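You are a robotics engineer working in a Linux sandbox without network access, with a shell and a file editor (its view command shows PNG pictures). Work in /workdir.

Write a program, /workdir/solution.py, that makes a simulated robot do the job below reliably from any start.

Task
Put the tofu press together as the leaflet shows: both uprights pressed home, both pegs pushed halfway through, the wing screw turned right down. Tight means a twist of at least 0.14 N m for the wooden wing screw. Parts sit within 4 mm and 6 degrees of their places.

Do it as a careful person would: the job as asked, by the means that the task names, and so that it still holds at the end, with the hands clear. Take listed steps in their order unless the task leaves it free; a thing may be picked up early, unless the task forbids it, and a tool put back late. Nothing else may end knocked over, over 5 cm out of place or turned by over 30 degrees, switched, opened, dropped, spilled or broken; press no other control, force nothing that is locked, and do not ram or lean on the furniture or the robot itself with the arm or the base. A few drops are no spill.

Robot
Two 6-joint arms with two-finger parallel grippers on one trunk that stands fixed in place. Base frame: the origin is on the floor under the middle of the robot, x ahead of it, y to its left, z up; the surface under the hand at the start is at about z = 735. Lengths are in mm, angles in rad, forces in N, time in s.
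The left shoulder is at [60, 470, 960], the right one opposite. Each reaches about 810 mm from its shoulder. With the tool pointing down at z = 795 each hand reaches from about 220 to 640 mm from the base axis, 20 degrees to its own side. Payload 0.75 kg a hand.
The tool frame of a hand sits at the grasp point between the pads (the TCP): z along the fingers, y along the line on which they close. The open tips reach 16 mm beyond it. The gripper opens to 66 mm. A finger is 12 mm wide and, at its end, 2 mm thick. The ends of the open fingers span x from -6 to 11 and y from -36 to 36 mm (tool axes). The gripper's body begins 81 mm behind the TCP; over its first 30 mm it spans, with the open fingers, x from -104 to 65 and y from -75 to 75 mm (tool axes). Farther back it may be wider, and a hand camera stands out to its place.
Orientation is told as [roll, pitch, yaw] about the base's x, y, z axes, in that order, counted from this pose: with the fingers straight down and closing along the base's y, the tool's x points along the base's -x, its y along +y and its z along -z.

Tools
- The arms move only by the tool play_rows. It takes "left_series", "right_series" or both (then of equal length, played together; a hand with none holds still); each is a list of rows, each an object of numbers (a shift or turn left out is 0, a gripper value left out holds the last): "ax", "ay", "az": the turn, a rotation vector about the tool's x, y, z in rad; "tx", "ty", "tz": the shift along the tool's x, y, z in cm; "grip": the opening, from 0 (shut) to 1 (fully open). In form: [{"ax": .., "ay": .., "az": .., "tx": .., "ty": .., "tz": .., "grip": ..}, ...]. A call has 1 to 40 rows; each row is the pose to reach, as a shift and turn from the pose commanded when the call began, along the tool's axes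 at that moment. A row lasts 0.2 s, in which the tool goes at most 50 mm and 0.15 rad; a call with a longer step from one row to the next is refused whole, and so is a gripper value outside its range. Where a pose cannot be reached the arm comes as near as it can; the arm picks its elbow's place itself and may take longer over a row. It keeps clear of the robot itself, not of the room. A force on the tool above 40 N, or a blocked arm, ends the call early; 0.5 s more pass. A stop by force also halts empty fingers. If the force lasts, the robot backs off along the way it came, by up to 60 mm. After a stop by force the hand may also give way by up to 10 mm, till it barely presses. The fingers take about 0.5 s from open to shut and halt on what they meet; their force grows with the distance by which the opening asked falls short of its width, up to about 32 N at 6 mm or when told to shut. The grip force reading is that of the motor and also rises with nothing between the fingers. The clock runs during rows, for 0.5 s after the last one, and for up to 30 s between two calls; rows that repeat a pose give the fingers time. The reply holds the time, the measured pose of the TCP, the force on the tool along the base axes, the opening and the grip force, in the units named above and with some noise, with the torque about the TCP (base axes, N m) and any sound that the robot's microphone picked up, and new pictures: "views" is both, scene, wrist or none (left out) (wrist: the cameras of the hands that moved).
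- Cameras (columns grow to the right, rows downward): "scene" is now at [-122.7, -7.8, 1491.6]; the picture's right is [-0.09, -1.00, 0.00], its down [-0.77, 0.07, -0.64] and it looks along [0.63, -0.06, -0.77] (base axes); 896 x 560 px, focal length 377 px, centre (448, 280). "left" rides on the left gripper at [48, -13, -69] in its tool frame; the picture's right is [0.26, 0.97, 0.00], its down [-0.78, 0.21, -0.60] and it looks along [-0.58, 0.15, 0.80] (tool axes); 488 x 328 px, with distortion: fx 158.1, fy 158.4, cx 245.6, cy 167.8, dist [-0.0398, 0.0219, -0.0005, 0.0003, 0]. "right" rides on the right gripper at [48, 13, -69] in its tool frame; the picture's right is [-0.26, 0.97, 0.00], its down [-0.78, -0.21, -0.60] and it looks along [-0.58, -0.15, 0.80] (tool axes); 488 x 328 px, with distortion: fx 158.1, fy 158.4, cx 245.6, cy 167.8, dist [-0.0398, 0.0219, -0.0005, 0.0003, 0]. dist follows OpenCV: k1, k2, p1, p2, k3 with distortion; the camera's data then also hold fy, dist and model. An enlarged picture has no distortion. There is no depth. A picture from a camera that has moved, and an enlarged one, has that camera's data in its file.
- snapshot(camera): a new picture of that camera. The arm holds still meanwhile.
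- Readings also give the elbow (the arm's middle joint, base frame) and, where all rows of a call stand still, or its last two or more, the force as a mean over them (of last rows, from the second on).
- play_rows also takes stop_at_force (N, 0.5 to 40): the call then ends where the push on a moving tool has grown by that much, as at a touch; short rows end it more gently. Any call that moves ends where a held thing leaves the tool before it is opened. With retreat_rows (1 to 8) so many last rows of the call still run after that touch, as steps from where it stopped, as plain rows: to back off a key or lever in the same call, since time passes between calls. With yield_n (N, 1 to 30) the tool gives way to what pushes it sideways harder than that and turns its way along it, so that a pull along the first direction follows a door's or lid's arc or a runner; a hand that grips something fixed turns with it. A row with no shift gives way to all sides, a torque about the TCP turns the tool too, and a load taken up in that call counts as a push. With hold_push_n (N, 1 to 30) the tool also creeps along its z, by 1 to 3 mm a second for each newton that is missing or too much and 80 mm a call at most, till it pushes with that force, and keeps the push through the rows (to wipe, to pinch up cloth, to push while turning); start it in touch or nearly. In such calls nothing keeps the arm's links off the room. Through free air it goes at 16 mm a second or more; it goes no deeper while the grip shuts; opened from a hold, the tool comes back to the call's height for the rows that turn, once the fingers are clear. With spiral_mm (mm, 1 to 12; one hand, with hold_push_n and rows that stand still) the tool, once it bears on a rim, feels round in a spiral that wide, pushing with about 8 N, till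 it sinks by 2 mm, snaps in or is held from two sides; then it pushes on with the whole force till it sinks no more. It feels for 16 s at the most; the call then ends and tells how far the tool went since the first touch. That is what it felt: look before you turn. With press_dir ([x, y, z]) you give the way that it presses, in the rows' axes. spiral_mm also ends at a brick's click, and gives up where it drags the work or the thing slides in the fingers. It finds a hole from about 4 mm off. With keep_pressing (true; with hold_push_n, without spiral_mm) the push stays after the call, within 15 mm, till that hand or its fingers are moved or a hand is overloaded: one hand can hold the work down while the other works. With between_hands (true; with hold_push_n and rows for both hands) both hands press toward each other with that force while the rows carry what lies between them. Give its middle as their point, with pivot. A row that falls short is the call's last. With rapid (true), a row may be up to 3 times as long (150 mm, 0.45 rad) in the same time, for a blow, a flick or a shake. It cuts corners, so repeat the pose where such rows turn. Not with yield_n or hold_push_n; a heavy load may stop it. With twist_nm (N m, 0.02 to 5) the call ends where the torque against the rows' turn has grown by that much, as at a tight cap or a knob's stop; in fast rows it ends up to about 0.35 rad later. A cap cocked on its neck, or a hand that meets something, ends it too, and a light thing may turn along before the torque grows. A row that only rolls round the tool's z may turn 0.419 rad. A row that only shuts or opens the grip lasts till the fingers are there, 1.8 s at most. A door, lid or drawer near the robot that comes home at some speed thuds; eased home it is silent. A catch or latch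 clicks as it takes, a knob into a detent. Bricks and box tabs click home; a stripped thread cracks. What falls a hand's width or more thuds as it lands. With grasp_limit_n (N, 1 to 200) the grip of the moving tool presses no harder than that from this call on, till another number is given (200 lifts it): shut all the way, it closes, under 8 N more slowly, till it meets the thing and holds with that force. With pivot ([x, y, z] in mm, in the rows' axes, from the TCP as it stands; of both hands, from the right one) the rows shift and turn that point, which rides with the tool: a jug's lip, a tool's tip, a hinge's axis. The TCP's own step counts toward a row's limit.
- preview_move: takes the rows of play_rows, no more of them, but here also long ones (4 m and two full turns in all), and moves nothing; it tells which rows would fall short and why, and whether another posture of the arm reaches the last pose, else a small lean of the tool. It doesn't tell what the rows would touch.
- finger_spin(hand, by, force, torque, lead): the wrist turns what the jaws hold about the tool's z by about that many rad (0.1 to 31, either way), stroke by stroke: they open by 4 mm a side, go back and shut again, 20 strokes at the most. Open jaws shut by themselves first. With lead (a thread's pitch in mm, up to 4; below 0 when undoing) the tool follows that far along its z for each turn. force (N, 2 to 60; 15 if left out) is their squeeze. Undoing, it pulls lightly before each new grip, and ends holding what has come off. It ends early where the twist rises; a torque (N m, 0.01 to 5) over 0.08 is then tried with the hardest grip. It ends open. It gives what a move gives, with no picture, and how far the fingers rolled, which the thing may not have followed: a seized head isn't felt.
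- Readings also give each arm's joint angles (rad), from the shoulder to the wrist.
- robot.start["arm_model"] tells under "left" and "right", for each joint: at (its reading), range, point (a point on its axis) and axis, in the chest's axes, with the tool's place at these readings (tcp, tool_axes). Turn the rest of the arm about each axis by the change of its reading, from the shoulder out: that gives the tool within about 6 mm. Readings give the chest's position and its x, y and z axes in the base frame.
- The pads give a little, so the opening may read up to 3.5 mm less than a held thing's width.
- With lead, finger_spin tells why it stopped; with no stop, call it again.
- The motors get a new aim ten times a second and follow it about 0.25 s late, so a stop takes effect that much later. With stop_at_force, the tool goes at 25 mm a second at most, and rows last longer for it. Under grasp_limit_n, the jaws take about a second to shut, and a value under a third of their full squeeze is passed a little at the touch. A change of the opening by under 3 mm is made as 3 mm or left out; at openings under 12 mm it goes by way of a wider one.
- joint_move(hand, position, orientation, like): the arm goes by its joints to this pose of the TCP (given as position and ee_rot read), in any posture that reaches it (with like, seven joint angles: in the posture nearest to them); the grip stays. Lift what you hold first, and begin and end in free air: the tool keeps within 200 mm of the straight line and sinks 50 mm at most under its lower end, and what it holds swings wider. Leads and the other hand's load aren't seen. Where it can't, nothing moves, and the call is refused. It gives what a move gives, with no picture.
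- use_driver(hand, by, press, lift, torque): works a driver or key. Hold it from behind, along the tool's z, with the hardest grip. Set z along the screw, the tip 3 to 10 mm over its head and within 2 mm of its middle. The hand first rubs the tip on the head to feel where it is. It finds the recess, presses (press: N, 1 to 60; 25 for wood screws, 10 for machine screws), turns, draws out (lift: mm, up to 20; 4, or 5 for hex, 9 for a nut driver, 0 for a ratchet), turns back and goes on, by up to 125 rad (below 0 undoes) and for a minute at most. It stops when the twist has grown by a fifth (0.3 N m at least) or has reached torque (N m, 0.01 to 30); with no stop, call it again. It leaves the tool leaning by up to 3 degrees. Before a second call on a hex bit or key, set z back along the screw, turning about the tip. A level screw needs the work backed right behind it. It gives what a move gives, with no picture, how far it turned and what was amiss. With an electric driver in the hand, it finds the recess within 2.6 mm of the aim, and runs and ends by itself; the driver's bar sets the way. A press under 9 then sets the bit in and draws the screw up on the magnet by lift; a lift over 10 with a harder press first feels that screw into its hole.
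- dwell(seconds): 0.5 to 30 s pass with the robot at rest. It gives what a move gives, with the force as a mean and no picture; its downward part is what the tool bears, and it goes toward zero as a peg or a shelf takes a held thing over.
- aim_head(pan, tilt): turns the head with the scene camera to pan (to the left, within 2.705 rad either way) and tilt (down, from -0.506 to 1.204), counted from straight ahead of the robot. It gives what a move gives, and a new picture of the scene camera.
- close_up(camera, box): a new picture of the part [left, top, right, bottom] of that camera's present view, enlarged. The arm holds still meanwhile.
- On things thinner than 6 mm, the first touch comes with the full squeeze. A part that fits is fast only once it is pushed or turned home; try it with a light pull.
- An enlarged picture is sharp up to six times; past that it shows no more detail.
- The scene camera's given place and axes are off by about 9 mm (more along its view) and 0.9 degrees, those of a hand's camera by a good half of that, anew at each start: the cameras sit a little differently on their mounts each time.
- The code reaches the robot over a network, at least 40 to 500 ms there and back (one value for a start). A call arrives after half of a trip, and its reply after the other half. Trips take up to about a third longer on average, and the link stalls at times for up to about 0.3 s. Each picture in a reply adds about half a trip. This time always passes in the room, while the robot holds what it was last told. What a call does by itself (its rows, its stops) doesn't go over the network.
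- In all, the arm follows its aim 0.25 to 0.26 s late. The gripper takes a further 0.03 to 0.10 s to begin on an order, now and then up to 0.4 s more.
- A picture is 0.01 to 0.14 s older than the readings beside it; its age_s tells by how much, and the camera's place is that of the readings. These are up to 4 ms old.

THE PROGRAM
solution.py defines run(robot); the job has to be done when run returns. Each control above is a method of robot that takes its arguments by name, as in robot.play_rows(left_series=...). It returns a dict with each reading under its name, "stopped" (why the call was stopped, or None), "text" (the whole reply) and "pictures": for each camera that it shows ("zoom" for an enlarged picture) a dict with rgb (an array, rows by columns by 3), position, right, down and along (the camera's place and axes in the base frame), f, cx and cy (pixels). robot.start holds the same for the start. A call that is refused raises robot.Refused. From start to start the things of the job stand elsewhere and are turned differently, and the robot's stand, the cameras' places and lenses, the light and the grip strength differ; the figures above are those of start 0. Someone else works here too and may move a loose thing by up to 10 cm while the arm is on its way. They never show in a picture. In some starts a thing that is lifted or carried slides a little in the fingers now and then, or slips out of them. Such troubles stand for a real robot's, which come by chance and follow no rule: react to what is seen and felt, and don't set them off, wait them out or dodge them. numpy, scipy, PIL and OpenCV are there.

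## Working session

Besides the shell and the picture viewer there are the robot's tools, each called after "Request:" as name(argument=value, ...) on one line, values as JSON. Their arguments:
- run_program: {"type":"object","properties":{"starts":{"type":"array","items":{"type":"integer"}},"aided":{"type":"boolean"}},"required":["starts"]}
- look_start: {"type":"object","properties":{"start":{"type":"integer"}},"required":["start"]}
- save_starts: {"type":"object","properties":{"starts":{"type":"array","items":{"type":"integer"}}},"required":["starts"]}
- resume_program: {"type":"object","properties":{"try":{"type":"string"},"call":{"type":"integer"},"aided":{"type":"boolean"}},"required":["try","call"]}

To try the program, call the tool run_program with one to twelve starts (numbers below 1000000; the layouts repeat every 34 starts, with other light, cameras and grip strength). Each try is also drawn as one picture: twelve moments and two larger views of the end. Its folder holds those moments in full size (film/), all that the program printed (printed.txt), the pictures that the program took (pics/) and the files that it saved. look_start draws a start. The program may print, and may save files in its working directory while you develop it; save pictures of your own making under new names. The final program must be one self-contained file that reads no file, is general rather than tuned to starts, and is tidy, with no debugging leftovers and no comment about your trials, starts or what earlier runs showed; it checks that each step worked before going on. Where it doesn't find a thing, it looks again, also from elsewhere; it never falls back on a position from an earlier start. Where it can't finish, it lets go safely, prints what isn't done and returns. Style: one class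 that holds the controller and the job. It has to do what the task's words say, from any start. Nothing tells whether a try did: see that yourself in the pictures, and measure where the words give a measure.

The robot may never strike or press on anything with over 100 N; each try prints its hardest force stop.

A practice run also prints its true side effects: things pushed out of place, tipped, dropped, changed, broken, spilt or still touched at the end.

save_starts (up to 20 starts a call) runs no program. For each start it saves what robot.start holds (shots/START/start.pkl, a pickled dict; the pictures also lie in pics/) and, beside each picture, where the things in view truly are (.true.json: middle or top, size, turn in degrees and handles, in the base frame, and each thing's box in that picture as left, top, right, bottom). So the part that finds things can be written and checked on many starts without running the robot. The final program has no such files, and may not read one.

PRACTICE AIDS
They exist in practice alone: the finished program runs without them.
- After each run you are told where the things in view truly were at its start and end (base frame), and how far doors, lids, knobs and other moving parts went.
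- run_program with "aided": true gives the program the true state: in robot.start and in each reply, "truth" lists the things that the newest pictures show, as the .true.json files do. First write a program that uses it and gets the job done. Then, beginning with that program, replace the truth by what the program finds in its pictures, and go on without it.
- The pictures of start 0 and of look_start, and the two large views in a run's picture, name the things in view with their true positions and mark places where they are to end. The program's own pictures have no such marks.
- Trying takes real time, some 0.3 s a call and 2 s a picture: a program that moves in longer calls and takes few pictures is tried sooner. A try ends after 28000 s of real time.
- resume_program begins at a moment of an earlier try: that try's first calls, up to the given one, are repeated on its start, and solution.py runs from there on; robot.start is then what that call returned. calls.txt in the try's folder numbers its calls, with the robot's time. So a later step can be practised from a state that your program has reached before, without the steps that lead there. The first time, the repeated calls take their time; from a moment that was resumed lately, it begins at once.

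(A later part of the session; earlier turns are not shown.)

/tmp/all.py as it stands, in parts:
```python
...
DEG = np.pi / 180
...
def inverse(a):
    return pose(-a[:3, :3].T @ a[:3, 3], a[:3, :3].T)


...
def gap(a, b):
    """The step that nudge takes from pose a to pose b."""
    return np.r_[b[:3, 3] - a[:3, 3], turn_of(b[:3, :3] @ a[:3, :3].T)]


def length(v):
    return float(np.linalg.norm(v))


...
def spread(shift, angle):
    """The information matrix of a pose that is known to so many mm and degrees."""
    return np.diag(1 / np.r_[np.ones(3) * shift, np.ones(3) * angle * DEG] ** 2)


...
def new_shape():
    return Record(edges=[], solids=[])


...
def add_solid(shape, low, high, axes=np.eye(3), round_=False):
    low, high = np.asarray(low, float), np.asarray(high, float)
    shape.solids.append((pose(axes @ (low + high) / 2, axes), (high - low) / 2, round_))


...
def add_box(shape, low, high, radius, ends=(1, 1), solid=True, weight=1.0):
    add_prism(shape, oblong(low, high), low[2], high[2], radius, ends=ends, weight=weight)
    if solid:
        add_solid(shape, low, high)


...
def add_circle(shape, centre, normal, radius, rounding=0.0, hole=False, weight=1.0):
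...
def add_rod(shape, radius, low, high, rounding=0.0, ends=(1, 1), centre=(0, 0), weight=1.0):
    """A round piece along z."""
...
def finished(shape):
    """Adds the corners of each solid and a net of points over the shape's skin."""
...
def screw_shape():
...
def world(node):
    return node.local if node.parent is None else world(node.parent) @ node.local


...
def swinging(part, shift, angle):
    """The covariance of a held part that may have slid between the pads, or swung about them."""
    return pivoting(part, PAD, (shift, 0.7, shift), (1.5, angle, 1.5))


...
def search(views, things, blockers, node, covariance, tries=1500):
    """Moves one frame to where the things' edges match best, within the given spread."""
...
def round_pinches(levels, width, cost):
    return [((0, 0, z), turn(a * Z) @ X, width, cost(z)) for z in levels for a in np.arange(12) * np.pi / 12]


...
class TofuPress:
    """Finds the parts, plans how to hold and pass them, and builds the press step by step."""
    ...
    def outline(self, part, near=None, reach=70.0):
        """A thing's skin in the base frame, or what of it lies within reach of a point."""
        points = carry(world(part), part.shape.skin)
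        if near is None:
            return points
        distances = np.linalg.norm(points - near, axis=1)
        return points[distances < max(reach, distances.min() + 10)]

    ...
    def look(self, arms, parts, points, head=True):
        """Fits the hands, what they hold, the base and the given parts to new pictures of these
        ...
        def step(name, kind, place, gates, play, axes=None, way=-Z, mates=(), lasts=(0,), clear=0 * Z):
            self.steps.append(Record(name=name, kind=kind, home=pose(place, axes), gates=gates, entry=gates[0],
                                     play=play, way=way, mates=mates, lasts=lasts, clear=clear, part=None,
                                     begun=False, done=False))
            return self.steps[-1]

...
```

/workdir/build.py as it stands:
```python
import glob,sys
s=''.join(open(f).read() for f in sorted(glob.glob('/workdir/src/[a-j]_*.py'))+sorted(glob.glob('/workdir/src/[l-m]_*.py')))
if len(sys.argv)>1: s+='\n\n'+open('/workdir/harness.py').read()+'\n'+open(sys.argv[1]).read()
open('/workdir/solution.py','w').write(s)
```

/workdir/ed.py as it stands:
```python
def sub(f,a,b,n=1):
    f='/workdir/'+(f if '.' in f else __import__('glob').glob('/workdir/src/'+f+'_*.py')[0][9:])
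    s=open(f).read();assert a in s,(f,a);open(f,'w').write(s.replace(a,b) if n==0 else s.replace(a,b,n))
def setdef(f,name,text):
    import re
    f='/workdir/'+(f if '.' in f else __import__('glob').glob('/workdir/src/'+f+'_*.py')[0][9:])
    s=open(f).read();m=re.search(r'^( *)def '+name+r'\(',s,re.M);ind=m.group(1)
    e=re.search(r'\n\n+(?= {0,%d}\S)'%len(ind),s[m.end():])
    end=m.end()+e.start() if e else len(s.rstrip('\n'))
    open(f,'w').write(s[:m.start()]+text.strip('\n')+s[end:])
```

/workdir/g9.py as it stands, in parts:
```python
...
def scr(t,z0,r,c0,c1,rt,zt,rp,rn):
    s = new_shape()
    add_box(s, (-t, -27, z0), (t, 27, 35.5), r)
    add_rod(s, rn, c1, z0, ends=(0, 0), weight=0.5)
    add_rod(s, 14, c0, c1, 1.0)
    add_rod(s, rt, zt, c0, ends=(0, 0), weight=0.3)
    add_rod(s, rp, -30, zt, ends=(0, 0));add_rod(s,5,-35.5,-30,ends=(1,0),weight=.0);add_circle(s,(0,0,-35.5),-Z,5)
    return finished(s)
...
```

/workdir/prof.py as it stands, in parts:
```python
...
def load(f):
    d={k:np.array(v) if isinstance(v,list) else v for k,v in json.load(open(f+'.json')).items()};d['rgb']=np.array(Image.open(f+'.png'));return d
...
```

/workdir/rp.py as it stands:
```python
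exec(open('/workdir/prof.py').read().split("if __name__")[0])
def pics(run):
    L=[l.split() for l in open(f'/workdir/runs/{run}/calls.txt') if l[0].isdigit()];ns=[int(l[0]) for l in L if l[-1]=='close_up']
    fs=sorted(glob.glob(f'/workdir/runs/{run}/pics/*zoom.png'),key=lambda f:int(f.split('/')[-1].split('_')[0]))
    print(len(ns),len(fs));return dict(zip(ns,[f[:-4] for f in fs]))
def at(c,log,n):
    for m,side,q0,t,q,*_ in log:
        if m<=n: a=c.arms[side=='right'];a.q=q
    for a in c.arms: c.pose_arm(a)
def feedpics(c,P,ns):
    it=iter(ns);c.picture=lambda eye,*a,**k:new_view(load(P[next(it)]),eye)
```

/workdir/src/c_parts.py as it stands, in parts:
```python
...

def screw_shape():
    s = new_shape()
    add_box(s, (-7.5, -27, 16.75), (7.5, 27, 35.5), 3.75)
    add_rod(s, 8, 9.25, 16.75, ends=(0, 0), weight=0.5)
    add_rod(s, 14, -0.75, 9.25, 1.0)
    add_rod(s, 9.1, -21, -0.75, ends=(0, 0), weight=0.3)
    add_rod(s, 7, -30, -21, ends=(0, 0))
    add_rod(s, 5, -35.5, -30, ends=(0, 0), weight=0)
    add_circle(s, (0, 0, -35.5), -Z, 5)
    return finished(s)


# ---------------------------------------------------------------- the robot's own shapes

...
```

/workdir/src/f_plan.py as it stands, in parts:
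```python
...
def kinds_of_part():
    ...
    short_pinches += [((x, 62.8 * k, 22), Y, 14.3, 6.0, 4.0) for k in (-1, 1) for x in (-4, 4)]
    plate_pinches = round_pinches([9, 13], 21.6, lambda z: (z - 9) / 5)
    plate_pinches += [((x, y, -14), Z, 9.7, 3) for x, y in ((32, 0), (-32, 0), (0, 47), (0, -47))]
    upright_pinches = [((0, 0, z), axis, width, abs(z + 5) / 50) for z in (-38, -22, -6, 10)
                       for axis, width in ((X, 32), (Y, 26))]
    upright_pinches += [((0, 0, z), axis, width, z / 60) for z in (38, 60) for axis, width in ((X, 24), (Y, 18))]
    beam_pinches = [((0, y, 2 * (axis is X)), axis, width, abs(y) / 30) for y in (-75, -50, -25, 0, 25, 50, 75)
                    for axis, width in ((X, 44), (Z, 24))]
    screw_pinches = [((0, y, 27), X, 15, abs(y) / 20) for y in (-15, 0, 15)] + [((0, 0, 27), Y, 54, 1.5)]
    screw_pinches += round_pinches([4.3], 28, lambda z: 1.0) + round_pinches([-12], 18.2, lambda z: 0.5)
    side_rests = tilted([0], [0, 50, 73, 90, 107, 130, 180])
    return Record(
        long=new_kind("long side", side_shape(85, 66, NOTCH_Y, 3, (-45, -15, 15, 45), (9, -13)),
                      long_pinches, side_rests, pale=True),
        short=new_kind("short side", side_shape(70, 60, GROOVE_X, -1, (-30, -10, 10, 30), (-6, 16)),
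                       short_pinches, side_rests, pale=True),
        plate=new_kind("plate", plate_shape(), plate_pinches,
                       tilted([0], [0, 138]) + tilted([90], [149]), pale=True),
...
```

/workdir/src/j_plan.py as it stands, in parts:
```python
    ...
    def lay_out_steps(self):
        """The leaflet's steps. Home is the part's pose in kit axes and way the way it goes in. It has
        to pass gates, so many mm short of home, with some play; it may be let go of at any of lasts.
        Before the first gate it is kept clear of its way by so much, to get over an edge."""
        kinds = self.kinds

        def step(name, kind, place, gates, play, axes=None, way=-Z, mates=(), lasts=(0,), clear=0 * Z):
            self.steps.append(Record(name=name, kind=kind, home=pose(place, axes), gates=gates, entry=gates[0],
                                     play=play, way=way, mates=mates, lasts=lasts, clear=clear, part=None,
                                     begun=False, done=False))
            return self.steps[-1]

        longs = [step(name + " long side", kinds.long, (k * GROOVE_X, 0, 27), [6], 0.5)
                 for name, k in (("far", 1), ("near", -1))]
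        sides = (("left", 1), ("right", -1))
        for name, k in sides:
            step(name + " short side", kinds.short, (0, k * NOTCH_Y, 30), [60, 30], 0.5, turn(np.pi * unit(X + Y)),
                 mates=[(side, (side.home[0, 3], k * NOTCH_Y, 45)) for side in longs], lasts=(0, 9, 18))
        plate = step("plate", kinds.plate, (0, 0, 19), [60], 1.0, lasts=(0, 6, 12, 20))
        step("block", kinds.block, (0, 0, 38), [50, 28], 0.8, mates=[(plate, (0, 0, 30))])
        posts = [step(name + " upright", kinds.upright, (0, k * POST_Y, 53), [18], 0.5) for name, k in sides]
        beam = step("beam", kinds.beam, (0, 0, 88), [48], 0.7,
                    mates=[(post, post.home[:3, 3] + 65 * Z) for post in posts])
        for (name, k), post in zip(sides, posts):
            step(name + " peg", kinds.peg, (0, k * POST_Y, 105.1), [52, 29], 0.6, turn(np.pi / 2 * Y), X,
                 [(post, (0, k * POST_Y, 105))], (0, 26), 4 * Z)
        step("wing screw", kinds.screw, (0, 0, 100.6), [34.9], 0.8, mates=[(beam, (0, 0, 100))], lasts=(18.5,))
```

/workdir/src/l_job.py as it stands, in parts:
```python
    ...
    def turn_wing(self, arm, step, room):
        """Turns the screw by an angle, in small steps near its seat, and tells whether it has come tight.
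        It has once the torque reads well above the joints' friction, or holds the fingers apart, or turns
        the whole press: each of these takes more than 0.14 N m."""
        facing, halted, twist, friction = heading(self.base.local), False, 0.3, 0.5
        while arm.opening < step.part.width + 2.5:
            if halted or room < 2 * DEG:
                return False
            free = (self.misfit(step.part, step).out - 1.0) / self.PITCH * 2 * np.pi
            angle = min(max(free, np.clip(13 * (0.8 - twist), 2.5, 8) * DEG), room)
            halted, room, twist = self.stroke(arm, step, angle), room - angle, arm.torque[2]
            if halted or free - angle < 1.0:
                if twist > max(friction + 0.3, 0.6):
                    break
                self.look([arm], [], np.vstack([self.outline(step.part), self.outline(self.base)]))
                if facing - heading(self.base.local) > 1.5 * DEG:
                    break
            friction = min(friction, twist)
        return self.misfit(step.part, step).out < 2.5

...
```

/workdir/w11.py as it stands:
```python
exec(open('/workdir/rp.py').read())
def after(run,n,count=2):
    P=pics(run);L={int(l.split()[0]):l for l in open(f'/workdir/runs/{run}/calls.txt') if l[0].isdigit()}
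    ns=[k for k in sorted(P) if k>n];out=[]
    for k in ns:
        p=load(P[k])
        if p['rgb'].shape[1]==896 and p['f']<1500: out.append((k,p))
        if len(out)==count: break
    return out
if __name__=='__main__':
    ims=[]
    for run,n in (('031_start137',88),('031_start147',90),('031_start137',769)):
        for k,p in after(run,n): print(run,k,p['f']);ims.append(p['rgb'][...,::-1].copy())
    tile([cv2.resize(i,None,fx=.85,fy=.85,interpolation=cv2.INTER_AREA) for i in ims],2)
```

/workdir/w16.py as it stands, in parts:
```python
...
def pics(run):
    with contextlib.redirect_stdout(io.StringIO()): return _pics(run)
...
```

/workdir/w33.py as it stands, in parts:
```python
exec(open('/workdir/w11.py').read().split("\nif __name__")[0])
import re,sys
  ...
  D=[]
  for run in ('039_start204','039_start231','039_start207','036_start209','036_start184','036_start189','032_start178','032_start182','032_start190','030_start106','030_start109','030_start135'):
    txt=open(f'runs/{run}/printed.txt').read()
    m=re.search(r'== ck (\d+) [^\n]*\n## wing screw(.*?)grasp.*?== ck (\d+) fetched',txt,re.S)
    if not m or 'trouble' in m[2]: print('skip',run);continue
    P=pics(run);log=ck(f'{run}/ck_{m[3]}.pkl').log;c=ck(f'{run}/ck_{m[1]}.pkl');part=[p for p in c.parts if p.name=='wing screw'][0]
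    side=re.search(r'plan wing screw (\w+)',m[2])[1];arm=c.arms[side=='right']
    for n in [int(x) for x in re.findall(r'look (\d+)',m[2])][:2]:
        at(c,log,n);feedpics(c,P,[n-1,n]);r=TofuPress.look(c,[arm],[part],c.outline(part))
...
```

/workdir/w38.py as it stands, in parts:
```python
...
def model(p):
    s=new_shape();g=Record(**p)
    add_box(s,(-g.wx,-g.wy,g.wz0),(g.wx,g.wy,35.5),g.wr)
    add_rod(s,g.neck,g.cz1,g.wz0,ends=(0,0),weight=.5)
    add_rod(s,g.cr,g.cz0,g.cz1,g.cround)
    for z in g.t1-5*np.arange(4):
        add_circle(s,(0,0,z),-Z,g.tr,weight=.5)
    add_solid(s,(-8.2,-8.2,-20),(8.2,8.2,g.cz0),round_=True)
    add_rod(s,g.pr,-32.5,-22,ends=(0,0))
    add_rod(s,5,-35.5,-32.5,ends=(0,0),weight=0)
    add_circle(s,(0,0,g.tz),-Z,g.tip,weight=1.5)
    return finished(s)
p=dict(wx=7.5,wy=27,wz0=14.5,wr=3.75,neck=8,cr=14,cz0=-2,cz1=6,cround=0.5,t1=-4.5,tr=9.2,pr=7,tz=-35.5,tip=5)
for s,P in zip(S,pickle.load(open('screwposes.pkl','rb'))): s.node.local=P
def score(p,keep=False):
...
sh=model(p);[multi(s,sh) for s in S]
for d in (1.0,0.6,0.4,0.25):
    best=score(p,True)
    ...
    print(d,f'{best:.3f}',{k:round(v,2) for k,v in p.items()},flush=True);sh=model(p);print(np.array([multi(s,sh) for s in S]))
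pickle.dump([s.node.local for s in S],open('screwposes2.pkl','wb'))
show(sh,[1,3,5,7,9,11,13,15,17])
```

View /workdir/m.png

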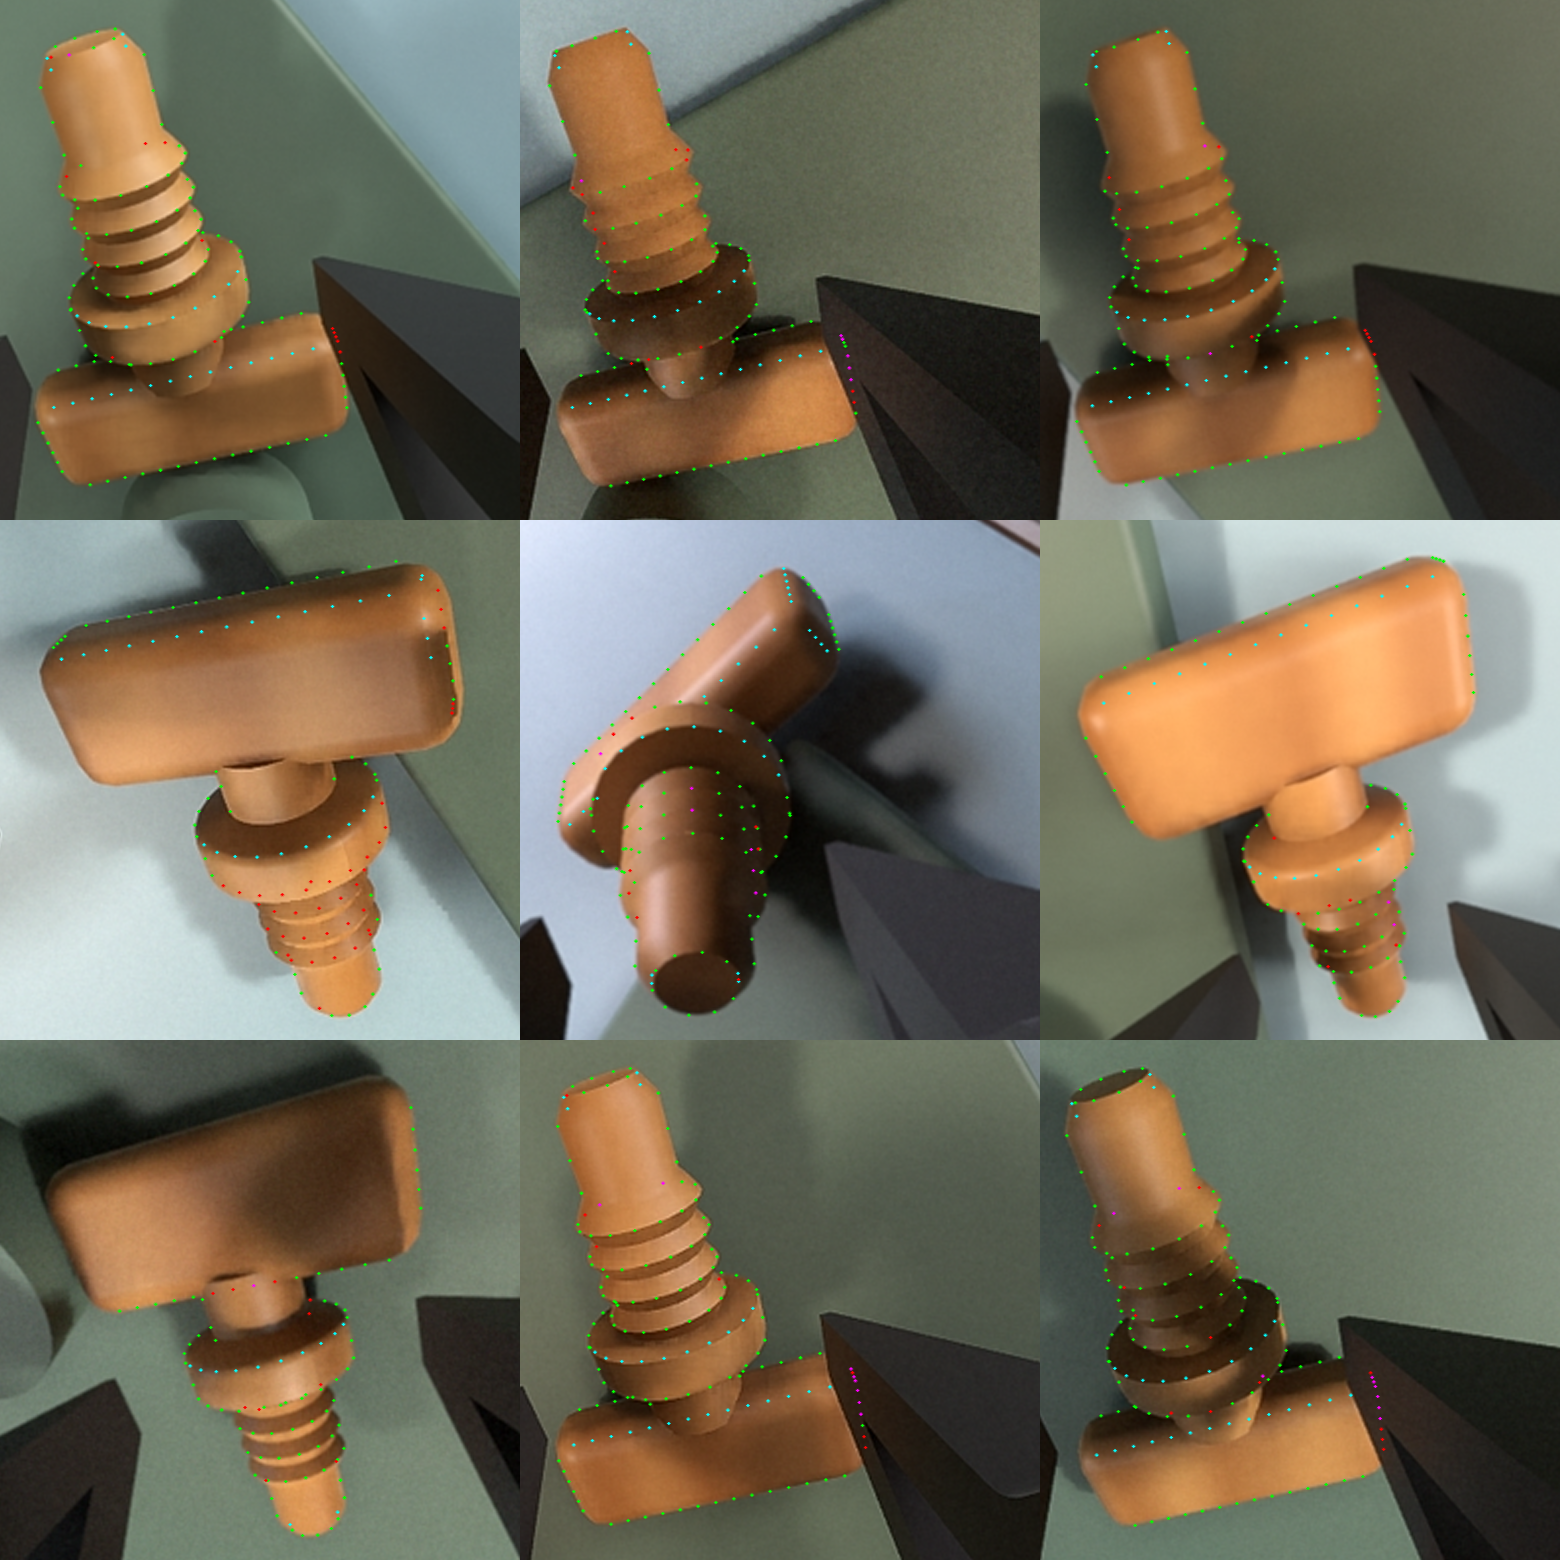

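```bash
cd /workdir && export OMP_NUM_THREADS=1 OPENBLAS_NUM_THREADS=1 && grep -h "grasp .* w15\|grasp .* w54\|grasp .* w28\|grasp .* w18.2" runs/03[0-9]_start*/printed.txt | awk '{print $4,$6}' | sort | awk '{s[$1]=s[$1]" "$2} END{for(k in s) print k, substr(s[k],1,60), "...", substr(s[k],length(s[k])/2,40)}'; sed -n '/## wing screw/,/== ck [0-9]* wind/p' runs/039_start204/printed.txt; sed -n '/== ck [0-9]* wind/,$p' runs/039_start204/printed.txt | (head -12; echo ...; tail -42 | head -26)
```

```text
w15.0  12.7 12.7 12.8 12.8 12.8 12.8 12.8 12.8 12.8 12.8 12.8 12.8 ... 9 12.9 12.9 12.9 12.9 12.9 12.9 12.9 12.
w28.0  25.8 25.8 26.0 26.2 26.4 26.4 26.4 26.5 26.5 26.5 26.6 26.6 ... 26.5 26.5 26.5 26.6 26.6 26.6 26.7 26.8
w18.2  16.4 16.4 ... 4 16.4
w54.0  52.7 52.7 52.7 52.7 52.7 52.8 52.8 52.8 52.8 52.8 52.8 52.8 ... 0 53.0 53.0 53.0 53.0 53.0 53.0 53.0 53.
## wing screw
  plan wing screw right cost 3.1 way 0.0 direct True w28.0 pad [0.  0.  4.3] tilt 10 (0.2s)
  look 633 all 0.74 base 0.00 0.0/0.0 | tool 0.8/0.1 | wing screw 2.6/1.3 0.71
  look 636 all 0.75 base 0.00 0.0/0.0 | tool 0.4/0.1 | wing screw 0.2/0.9 0.76
  settle 639 x3 True tol 1.0 miss 1.3
  grasp 640 right w28.0 gap 26.0 F27.9 tilt 9
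  look 643 all 0.77 base 0.00 0.0/0.0 | tool 0.5/0.0 | wing screw 7.5/13.5 0.75
== ck 643 fetched t=1127.1 real=1377
  look 647 all 0.92 base 1.00 0.0/0.0 | tool 0.3/0.1 | beam 0.1/0.1 0.98 | wing screw 0.8/0.4 0.62
  look 651 all 0.92 base 1.00 0.1/0.0 | tool 0.3/0.1 | beam 0.1/0.1 0.98 | wing screw 5.4/5.1 0.74
  feed 655 37.1/0.1 31.8/0.2 27.9/0.0 F [-6.5 -8.8  4.7]
  look 657 all 0.93 base 0.99 0.1/0.0 | tool 0.2/0.1 | beam 0.1/0.1 0.99 | wing screw 0.4/0.7 0.66
  feed 659 27.8/0.2 20.1/0.6 19.9/0.4 F [-6.4 -9.3  5.8]
  look 661 all 0.92 base 1.00 0.1/0.0 | tool 0.2/0.0 | beam 0.5/0.2 0.97 | wing screw 5.6/6.2 0.72
 held wing screw: out 17.3 lag 18.3 aside 5.2 askew 6.5
  look 665 all 0.88 base 0.99 0.0/0.0 | tool 0.2/0.0 | wing screw 2.6/0.3 0.52 | beam 0.1/0.0 0.97
wing screw: the wing screw is not clearly seen in its place
== ck 665 trouble t=1166.6 real=1435
  best_match 669 base 0.84
  best_match 670 wing screw 0.87
  look 671 all 0.93 base 1.00 0.2/0.0 | wing screw 0.3/0.7 0.87 | beam 0.1/0.1 0.98
== ck 671 wind t=1176.6 real=1452
== ck 671 wind t=1176.6 real=1452
  look 675 all 0.90 base 0.99 0.1/0.0 | tool 0.7/0.1 | wing screw 0.6/0.4 0.80
  look 678 all 0.90 base 1.00 0.0/0.0 | tool 0.3/0.1 | wing screw 0.2/0.1 0.81
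  settle 682 x4 False tol 1.0 miss 2.5
  grasp 683 right w15.0 gap 14.1 F28.0 tilt 40
  stroke 684 125 halted False out 18.0 head -113 base 1.4 Tz 0.20 gap 14.1
  look 690 all 0.91 base 0.99 0.2/0.1 | tool 0.5/0.2 | wing screw 0.4/2.4 0.79
  settle 693 x3 True tol 1.3 miss 0.7
  grasp 694 right w54.0 gap 53.0 F28.3 tilt 40
  stroke 695 85 halted False out 17.2 head 164 base 1.3 Tz 0.16 gap 53.0
  look 701 all 0.91 base 0.99 0.2/0.0 | tool 0.3/0.1 | wing screw 0.3/2.6 0.85
  grasp 704 right w15.0 gap 12.9 F28.6 tilt 40
...
```

```bash
cd /workdir && export OMP_NUM_THREADS=1 OPENBLAS_NUM_THREADS=1 && python3 - <<'E'
s=open('w38.py').read()
s=s.replace("(-g.wx,-g.wy,g.wz0),(g.wx,g.wy,35.5)","(-7,-27,g.wz0),(7,27,g.wz1)").replace("(0,0,g.tz)","(0,0,-35.5)")
s=s.replace("p=dict(wx=7.5,wy=27,wz0=14.5,wr=3.75,neck=8,cr=14,cz0=-2,cz1=6,cround=0.5,t1=-4.5,tr=9.2,pr=7,tz=-35.5,tip=5)","p=dict(wz0=13.5,wz1=35.5,wr=5,neck=8,cr=14,cz0=-2.5,cz1=5.5,cround=0.7,t1=-4.2,tr=9.2,pr=7,tip=5)").replace("(1.0,0.6,0.4,0.25)","(0.6,0.4,0.25)").replace("open('screwposes.pkl','rb')","open('screwposes2.pkl','rb')").replace("open('screwposes2.pkl','wb')","open('screwposes3.pkl','wb')")
open('w39.py','w').write(s)
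E
python3 w39.py
```

```text
0.6 0.820 {'wz0': 13.5, 'wz1': 35.5, 'wr': 5, 'neck': 8, 'cr': 14, 'cz0': -1.9, 'cz1': 5.5, 'cround': 0.7, 't1': -3.6, 'tr': 9.2, 'pr': 7, 'tip': 5}
[0.76 0.68 0.91 0.88 0.91 0.9  0.74 0.69 0.87 0.88 0.85 0.81 0.9  0.84 0.83 0.75 0.89 0.88 0.74 0.73]
0.4 0.825 {'wz0': 13.9, 'wz1': 35.5, 'wr': 4.6, 'neck': 8, 'cr': 14, 'cz0': -1.9, 'cz1': 5.5, 'cround': 0.7, 't1': -3.6, 'tr': 9.2, 'pr': 7, 'tip': 5}
[0.75 0.69 0.91 0.88 0.91 0.9  0.75 0.71 0.86 0.88 0.84 0.81 0.9  0.83 0.85 0.74 0.89 0.88 0.74 0.71]
0.25 0.824 {'wz0': 13.9, 'wz1': 35.5, 'wr': 4.6, 'neck': 8, 'cr': 14, 'cz0': -1.65, 'cz1': 5.5, 'cround': 0.7, 't1': -3.6, 'tr': 9.2, 'pr': 7, 'tip': 5}
[0.76 0.69 0.91 0.89 0.92 0.91 0.78 0.7  0.87 0.88 0.84 0.8  0.9  0.84 0.85 0.74 0.89 0.89 0.75 0.71]
```

```bash
cd /workdir && export OMP_NUM_THREADS=1 OPENBLAS_NUM_THREADS=1 && cat > w40.py <<'E'
exec(open('/workdir/w11.py').read().split("\nif __name__")[0])
import re,sys,io,contextlib
np.set_printoptions(precision=1,suppress=True,linewidth=200)
def new_screw():
    s = new_shape()
    add_box(s, (-7, -27, 13.8), (7, 27, 35.5), 4.5)
    add_rod(s, 8, 5.5, 13.8, ends=(0, 0), weight=0.5)
    add_rod(s, 14, -2, 5.5, 0.7)
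    for level in (-3.7, -8.7, -13.7, -18.7):
        add_circle(s, (0, 0, level), -Z, 9.2, weight=0.5)
    add_solid(s, (-8.2, -8.2, -20), (8.2, 8.2, -2), round_=True)
    add_rod(s, 7, -32.5, -20, ends=(0, 0))
    add_rod(s, 5, -35.5, -32.5, ends=(0, 0), weight=0)
    add_circle(s, (0, 0, -35.5), -Z, 5, weight=1.5)
    return finished(s)
def local(c,part):
    p=inverse(c.base.local)@world(part);return f'{p[:3,3]} tilt {np.arccos(min(p[2,2],1))/DEG:.1f}'
for run in ('039_start204','039_start231','036_start209','036_start184','032_start178','032_start182','032_start190','030_start109','030_start135'):
    txt=open(f'runs/{run}/printed.txt').read();txt=txt[txt.index('## wing screw'):]
    with contextlib.redirect_stdout(io.StringIO()): P=pics(run)
    m=list(re.finditer(r'== ck (\d+) fetched(.*?) held wing screw.*?\n  look (\d+).*?== ck (\d+) wind',txt,re.S))[0]
    e=re.search(r'look (\d+)[^\n]*\n DONE wing screw[^\n]*\n== ck (\d+)',txt)
    log=ck(f'{run}/ck_{m[4]}.pkl').log
    for name,shape in (('old',screw_shape()),('new',new_screw())):
        c=ck(f'{run}/ck_{m[1]}.pkl');arm=[a for a in c.arms if a.held][0];part=arm.held;part.shape=shape;out=[]
        part.doubt=part.doubt+swinging(part,2,3)
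        for n in [int(x) for x in re.findall(r'look (\d+)',m[2])]:
            at(c,log,n);feedpics(c,P,[n-1,n]);b=part.local.copy();r=TofuPress.look(c,[arm],[part],c.outline(part));g=gap(b,part.local)
            out.append(f'{r.share(part):.2f} {length(g[:3]):.1f}/{length(g[3:])/DEG:.0f}');part.doubt=part.doubt+swinging(part,.8,1.2)
        s=f'{run} {name} '+' '.join(out)+' held '+local(c,part)
        for k,n in ((m[4],int(m[4])),(e[2],int(e[1]))):
            c=ck(f'{run}/ck_{k}.pkl');part=c.steps[-1].part;part.shape=shape;part.doubt=np.linalg.inv(spread(np.array([.3,.3,2]),np.array([.3,.3,4])))
            two=n-1 in P and n in P and load(P[n-1])['rgb'].shape[1]!=896
            arms=[min(c.arms,key=lambda a:length(a.tool.local[:3,3]-world(part)[:3,3]))]*two
            feedpics(c,P,[n-1,n][not two:]);r=TofuPress.look(c,arms,[part],c.outline(part));s+=f' | z {(inverse(c.base.local)@world(part))[2,3]:.1f} {r.share(part):.2f}'
        print(s,flush=True)
E
python3 w40.py
```

```text
039_start204 old 0.60 1.0/1 0.74 5.2/5 0.65 0.3/0 0.70 5.7/7 held [  4.6  -0.9 117.8] tilt 6.6 | z 119.7 0.87 | z 101.3 0.88
039_start204 new 0.72 6.5/8 0.75 0.3/1 0.72 0.5/1 0.80 0.3/1 held [ -1.5  -0.6 123.1] tilt 3.3 | z 121.0 0.91 | z 101.8 0.94
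039_start231 old 0.86 1.6/4 0.87 0.1/2 0.87 0.3/1 0.87 0.2/0 held [  0.1   0.7 121.4] tilt 0.6 | z 121.5 0.84 | z 101.4 0.89
039_start231 new 0.89 0.8/2 0.91 0.1/2 0.93 0.1/1 0.93 0.1/0 held [  1.2   0.9 121.4] tilt 0.3 | z 121.9 0.88 | z 101.9 0.94
036_start209 old 0.77 0.3/1 0.77 0.3/1 0.80 0.5/0 0.81 0.3/1 held [  0.8  -0.2 120.6] tilt 0.8 | z 120.1 0.81 | z 100.8 0.84
036_start209 new 0.85 0.9/2 0.86 0.2/0 0.86 0.3/0 0.90 0.2/1 held [  1.2  -0.5 121.6] tilt 0.8 | z 121.5 0.87 | z 101.3 0.93
036_start184 old 0.85 1.8/1 0.81 0.4/0 0.85 0.2/1 0.85 0.4/1 held [ -0.3  -0.1 121.2] tilt 0.6 | z 121.9 0.86 | z 101.5 0.84
036_start184 new 0.87 1.6/1 0.88 0.2/0 0.90 0.0/0 0.94 0.4/1 held [  0.3  -0.  121.6] tilt 0.5 | z 122.5 0.91 | z 102.1 0.96
032_start178 old 0.84 0.9/1 0.82 0.3/0 0.83 0.2/0 0.80 0.5/1 held [  0.4   0.4 120.9] tilt 1.3 | z 120.5 0.84 | z 100.9 0.78
032_start178 new 0.90 0.9/1 0.88 0.3/0 0.87 0.2/1 0.89 0.3/0 held [  0.5   0.5 121.6] tilt 1.6 | z 121.5 0.86 | z 101.4 0.97
032_start182 old 0.82 2.8/2 0.82 0.8/1 0.82 0.2/1 0.80 0.2/0 held [  3.1   1.  119.5] tilt 1.3 | z 121.0 0.79 | z 101.0 0.85
032_start182 new 0.83 3.6/2 0.86 0.6/1 0.84 0.3/0 0.83 0.1/0 held [  4.    1.  119.5] tilt 1.6 | z 122.0 0.87 | z 101.7 0.93
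032_start190 old 0.84 0.3/1 0.83 0.3/1 0.85 0.3/0 0.82 0.2/1 held [  0.1  -0.8 120. ] tilt 0.6 | z 120.4 0.80 | z 101.1 0.86
032_start190 new 0.92 1.2/1 0.91 0.1/0 0.90 0.3/0 0.89 0.2/1 held [  0.1  -0.7 121. ] tilt 0.4 | z 121.7 0.88 | z 101.6 0.98
030_start109 old 0.78 2.1/0 0.81 0.1/0 0.83 0.4/0 0.81 0.3/0 held [  1.1   0.1 120.4] tilt 0.3 | z 121.2 0.82 | z 97.8 0.68
030_start109 new 0.92 1.2/0 0.93 0.3/0 0.94 0.3/0 0.94 0.2/1 held [  1.3   0.1 121.7] tilt 0.7 | z 122.2 0.88 | z 102.2 0.92
030_start135 old 0.80 2.8/3 0.84 0.4/0 0.87 0.3/0 0.86 0.5/0 held [  0.1   0.1 119.6] tilt 0.5 | z 120.8 0.82 | z 101.2 0.81
030_start135 new 0.92 1.6/2 0.87 0.2/0 0.91 0.2/0 0.90 0.5/0 held [ -0.    0.3 121. ] tilt 0.7 | z 122.0 0.89 | z 101.7 0.97
```

```bash
cd /workdir && export OMP_NUM_THREADS=1 OPENBLAS_NUM_THREADS=1 && python3 - <<'E'
from ed import *
setdef('c','screw_shape','''def screw_shape():
    s = new_shape()
    add_box(s, (-7, -27, 13.8), (7, 27, 35.5), 4.5)
    add_rod(s, 8, 5.5, 13.8, ends=(0, 0), weight=0.5)
    add_rod(s, 14, -2, 5.5, 0.7)
    for level in (-3.7, -8.7, -13.7, -18.7):
        add_circle(s, (0, 0, level), -Z, 9.2, weight=0.5)
    add_solid(s, (-8.2, -8.2, -20), (8.2, 8.2, -2), round_=True)
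    add_rod(s, 7, -32.5, -20, ends=(0, 0))
    add_rod(s, 5, -35.5, -32.5, ends=(0, 0), weight=0)
    add_circle(s, (0, 0, -35.5), -Z, 5, weight=1.5)
    return finished(s)
''')
sub('f','[((0, y, 27), X, 15, abs(y) / 20)','[((0, y, 27), X, 14, abs(y) / 20)')
sub('f','round_pinches([4.3], 28, lambda z: 1.0)','round_pinches([1.8], 28, lambda z: 1.0)')
sub('j','(0, 0, 100.6), [34.9], 0.8, mates=[(beam, (0, 0, 100))], lasts=(18.5,))','(0, 0, 101.2), [34.3], 0.8, mates=[(beam, (0, 0, 100))], lasts=(19,))')
sub('l','while arm.opening < step.part.width + 2.5:','while arm.opening < step.part.width + 3.5:')
E
python3 build.py; cat w20.py | head -30; cat offplan.py | head -30; (python3 w20.py 0 > /tmp/w20_0.txt 2>&1 &  python3 w20.py 1 > /tmp/w20_1.txt 2>&1; wait); tail -30 /tmp/w20_0.txt /tmp/w20_1.txt | cut -c1-200
```

```text
exec(open('/workdir/w18.py').read().split("\nif __name__")[0])
for run in ('031_start137','031_start147','031_start138','031_start141','030_start109','030_start106','030_start132','030_start135','029_start112','029_start114','032_start175','032_start178','032_start182','032_start190')[int(sys.argv[1])::2]:
    c=state(run,34,False);old=c.parts[6:];c.parts=c.parts[:6];vs=[new_view(p,c.head) for k,p in after(run,2)];emulate(c,run,4,vs);c.find_parts(vs)
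    print(run,*[f"| {p.name[-5:]} {p.merit:.2f} {min(length(q.local[:3,3]-p.local[:3,3]) for q in old if q.kind is p.kind):.0f}" for p in c.parts[6:]],flush=True)
exec(open('/workdir/dev.py').read())
def truth(s):
    th=[]
    for c in ['scene','left','right']:
        for t in json.load(open(f'/workdir/shots/{s}/pics/000_{c}.true.json'))['things']:
            if not any(u['name']==t['name'] and u['centre']==t['centre'] for u in th): th.append(t)
    return th
_K=kinds_of_part();kinds_of_part=lambda:_K
def setup(s):
    st=pickle.load(open(f'/workdir/shots/{s}/start.pkl','rb'));c=TofuPress(Record(start=st));th=truth(s)
    b=[t for t in th if t['name']=='long mould side'];B=[max(t['centre'][0] for t in b)-85,b[0]['centre'][1]-300,771]
    c.base=frame(pose(B),shape=base_shape());c.board=frame(pose(),c.base,board_shape());c.table=frame(pose(),c.base,table_shape(np.full(100,130)));k=c.kinds
    stowed = [(k.long, pose((x, 300, 9))) for x in (30, 85)]+[(k.short, pose((x, 300, 6), turn(np.pi*X))) for x in (-30, -85)]+[(k.peg, pose((-155, y, -10), turn(np.pi / 2 * Y))) for y in (-200, -255)]
    c.parts=[c.new_part(a,c.base.local@p) for a,p in stowed]
    N={'press upright':k.upright,'pressing plate':k.plate,'pressure block':k.block,'press beam':k.beam,'wooden wing screw':k.screw}
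    for t in th:
        if t['name'] in N:
            R=turn((t['yaw']+90)*DEG*Z)
            if t['tilt']: R=R@turn(t['tilt']*DEG*Y)
            if t['name']=='press upright' and t['tilt']: R=turn(t['yaw']*DEG*Z)@turn(t['tilt']*DEG*Y)@turn(np.pi/2*Z)
            c.parts.append(c.new_part(N[t['name']],pose(t['centre'],R)))
    for a in c.arms: a.q=backward(a,c.rest_pose(a))[0];c.pose_arm(a)
    c.lay_out_steps();return c,B
if __name__=='__main__':
  for s in map(int,sys.argv[1:]):
    c,B=setup(s);t0=time.time();o=f'{s} {B[:2]}'
    for st in c.steps:
        ps=[p for p in c.parts if p.kind is st.kind and not p.step]
        if not ps: o+=' ?';continue
        plans=[(c.plan_pick(p,st),p) for p in ps];pl,p=min(plans,key=lambda a:a[0].cost)tail: option used in invalid context -- 3
```

```bash
cd /workdir && export OMP_NUM_THREADS=1 OPENBLAS_NUM_THREADS=1 && cat /tmp/w20_0.txt /tmp/w20_1.txt | grep -v '^[0-9]* [0-9]*$' | cut -c1-200; (python3 offplan.py 0 3 6 7 9 10 12 13 16 > /tmp/a.txt & python3 offplan.py 17 18 21 22 23 24 25 26 28 > /tmp/b.txt; wait); cat /tmp/a.txt /tmp/b.txt | cut -c1-220
```

```text
031_start137 | beam 0.94 21 | plate 0.94 0 | right 0.88 0 | right 0.83 0 | block 0.84 0 | screw 0.75 1
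031_start138 | beam 0.95 0 | plate 0.87 0 | right 0.88 0 | right 0.85 0 | block 0.86 0 | screw 0.77 3
030_start109 | beam 0.89 0 | plate 0.93 0 | right 0.91 0 | right 0.91 0 | block 0.94 0 | screw 0.80 2
030_start132 | beam 0.93 0 | plate 0.95 0 | right 0.91 0 | right 0.84 1 | block 0.95 0 | screw 0.79 4
029_start112 | beam 0.95 0 | plate 0.92 0 | right 0.92 0 | right 0.90 0 | block 0.88 0 | screw 0.83 1
032_start175 | beam 0.93 0 | plate 0.91 0 | right 0.91 0 | right 0.93 0 | block 0.88 0 | screw 0.78 2
032_start182 | beam 0.94 0 | plate 0.94 0 | right 0.90 0 | right 0.88 33 | block 0.87 0 | screw 0.82 1
031_start147 | beam 0.94 0 | plate 0.82 0 | right 0.94 0 | right 0.92 0 | block 0.86 0 | screw 0.81 1
031_start141 | beam 0.93 0 | plate 0.92 0 | right 0.93 0 | right 0.97 0 | block 0.91 0 | screw 0.81 2
030_start106 | beam 0.88 1 | plate 0.92 0 | right 0.90 0 | right 0.89 0 | block 0.93 0 | screw 0.78 1
030_start135 | beam 0.94 0 | plate 0.76 0 | right 0.93 1 | right 0.93 0 | block 0.86 0 | screw 0.79 1
029_start114 | beam 0.93 0 | plate 0.94 0 | right 0.89 0 | right 0.87 7 | block 0.87 0 | screw 0.82 5
032_start178 | beam 0.95 0 | plate 0.93 0 | right 0.95 1 | right 0.90 0 | block 0.86 0 | screw 0.80 2
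032_start190 | beam 0.93 0 | plate 0.95 0 | right 0.90 0 | right 0.91 0 | block 0.80 0 | screw 0.85 5
0 [540.0, -80.0] | far long  l9 w10 t40 H10 w10 | near long l4 w10 t40 | left shor l6 w10 t50 | right sho l8 w10 t70 H8 w10 | plate r2 w22 t20 | block r2 w44 t30 | left upri l2 w32 t50 | right upr l8 w24 t30 H8 w32 | bea
3 [540.0, -80.0] | far long  l9 w10 t40 H10 w10 | near long l4 w10 t40 | left shor l6 w10 t50 | right sho l8 w10 t50 H8 w10 | plate r3 w22 t30 | block r3 w44 t40 | left upri l4 w32 t40 | right upr l8 w24 t32 H8 w32 | bea
6 [490.0, -30.0] | far long  l3 w10 t50 | near long l2 w10 t40 | left shor l2 w10 t40 | right sho l8 w10 t70 H9 w10 | plate r2 w22 t20 | block r2 w44 t30 | left upri l4 w24 t10 | right upr l8 w32 t25 H8 w26 | beam r2 w44
7 [590.0, -30.0] | far long  l14 w10 t30 H14 w15 | near long l8 w15 t30 | left shor l4 w10 t50 | right sho l9 w10 t30 H9 w10 | plate r9 w22 t40 | block r4 w44 t50 | left upri l3 w24 t20 | right upr l9 w24 t20 H9 w32 | be
9 [490.0, -30.0] | far long  l3 w10 t50 | near long l2 w10 t40 | left shor l2 w10 t40 | right sho l8 w10 t70 H9 w10 | plate r2 w22 t30 | block r2 w44 t30 | left upri l3 w24 tnan | right upr l8 w24 t20 H8 w32 | beam r2 w4
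10 [590.0, -80.0] | far long  l14 w10 t40 H13 w15 | near long l10 w15 t50 | left shor l11 w10 t60 | right sho l9 w10 t40 H9 w10 | plate r7 w22 t30 | block r3 w44 t40 | left upri l9 w24 t30 | right upr l9 w32 t20 H9 w18 |
12 [590.0, 20.0] | far long  l10 w15 t40 | near long l3 w10 t40 | left shor l2 w10 t40 | right sho l10 w10 t20 H10 w10 | plate r33 w22 t50 | block r33 w44 t40 | left upri l2 w18 t70 | right upr l9 w32 t50 H9 w18 | beam r
13 [540.0, -80.0] | far long  l9 w10 t40 H10 w10 | near long l4 w10 t40 | left shor l6 w10 t50 | right sho l8 w10 t50 H9 w10 | plate r3 w22 t30 | block r2 w44 t30 | left upri l3 w32 t30 | right upr l8 w24 t30 H8 w32 | be
16 [490.0, 20.0] | far long  l3 w10 t50 | near long l2 w10 t30 | left shor l2 w10 t30 | right sho l6 w10 t50 | plate r4 w22 t30 | block r2 w44 t40 | left upri l2 w32 t20 | right upr l8 w24 t15 H8 w32 | beam r4 w44 t30 | 
17 [490.0, -30.0] | far long  l3 w10 t50 | near long l2 w10 t40 | left shor l2 w10 t40 | right sho l8 w10 t70 H9 w10 | plate r2 w22 t30 | block r2 w44 t30 | left upri l3 w32 t0 | right upr l8 w32 t20 H9 w26 | beam r2 w44
18 [490.0, -30.0] | far long  l3 w10 t50 | near long l2 w10 t40 | left shor l2 w10 t40 | right sho l9 w10 t50 H9 w10 | plate r2 w22 t30 | block r2 w44 t30 | left upri l5 w32 t40 | right upr l8 w24 t30 H8 w32 | beam r2 w4
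21 [440.0, 70.0] | far long  l2 w10 t50 | near long l1 w10 t10 | left shor l2 w10 t20 | right sho l2 w10 t40 | plate r4 w22 t40 | block r3 w44 t40 | left upri l3 w32 t10 | right upr l9 w32 t40 H9 w26 | beam r3 w44 t40 | 
22 [540.0, -80.0] | far long  l9 w10 t40 H10 w10 | near long l4 w10 t40 | left shor l6 w10 t50 | right sho l8 w10 t50 H8 w10 | plate r3 w22 t30 | block r2 w44 t30 | left upri l5 w24 t10 | right upr l8 w32 t20 H8 w26 | be
23 [440.0, -30.0] | far long  l2 w10 t50 | near long l2 w10 t30 | left shor l2 w10 t30 | right sho l9 w10 t50 H9 w10 | plate r2 w22 t20 | block r2 w44 t20 | left upri l9 w32 t10 | right upr l9 w32 t30 H8 w26 | beam r2 w4
24 [540.0, -30.0] | far long  l8 w15 t50 | near long l4 w10 t40 | left shor l2 w10 t40 | right sho l8 w10 t40 H8 w10 | plate r5 w22 t40 | block r2 w44 t40 | left upri l2 w32 t40 | right upr l8 w24 t30 H8 w32 | beam r5 w4
25 [490.0, 70.0] | far long  l2 w10 t50 | near long l2 w10 t30 | left shor l2 w10 t30 | right sho l2 w10 t40 | plate r8 w22 t40 | block r3 w44 t40 | left upri l2 w32 t22 | right upr l8 w32 t30 H9 w26 | beam r4 w44 t40 | 
26 [490.0, -30.0] | far long  l3 w10 t50 | near long l2 w10 t40 | left shor l2 w10 t40 | right sho l9 w10 t70 H9 w10 | plate r2 w22 t30 | block r2 w44 t30 | left upri l6 w24 t10 | right upr l8 w32 t20 H9 w26 | beam r2 w4
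28 [540.0, -80.0] | far long  l9 w10 t40 H10 w10 | near long l4 w10 t40 | left shor l6 w10 t50 | right sho l8 w10 t40 H9 w10 | plate r3 w22 t30 | block r2 w44 t30 | left upri l3 w32 t30 | right upr l8 w24 t30 H8 w32 | be
/workdir/offplan.py:32: RuntimeWarning: invalid value encountered in arccos
  tilt=np.arccos(-(world(p)@g)[2,2])/DEG
```

```bash
cd /workdir && python3 build.py xfull.py && cat xfull.py && python3 -c "print([(n,n%34) for n in (255,247,259,261)])"
```

```text
def run(robot):
    begin(robot).run()
[(255, 17), (247, 9), (259, 21), (261, 23)]
```

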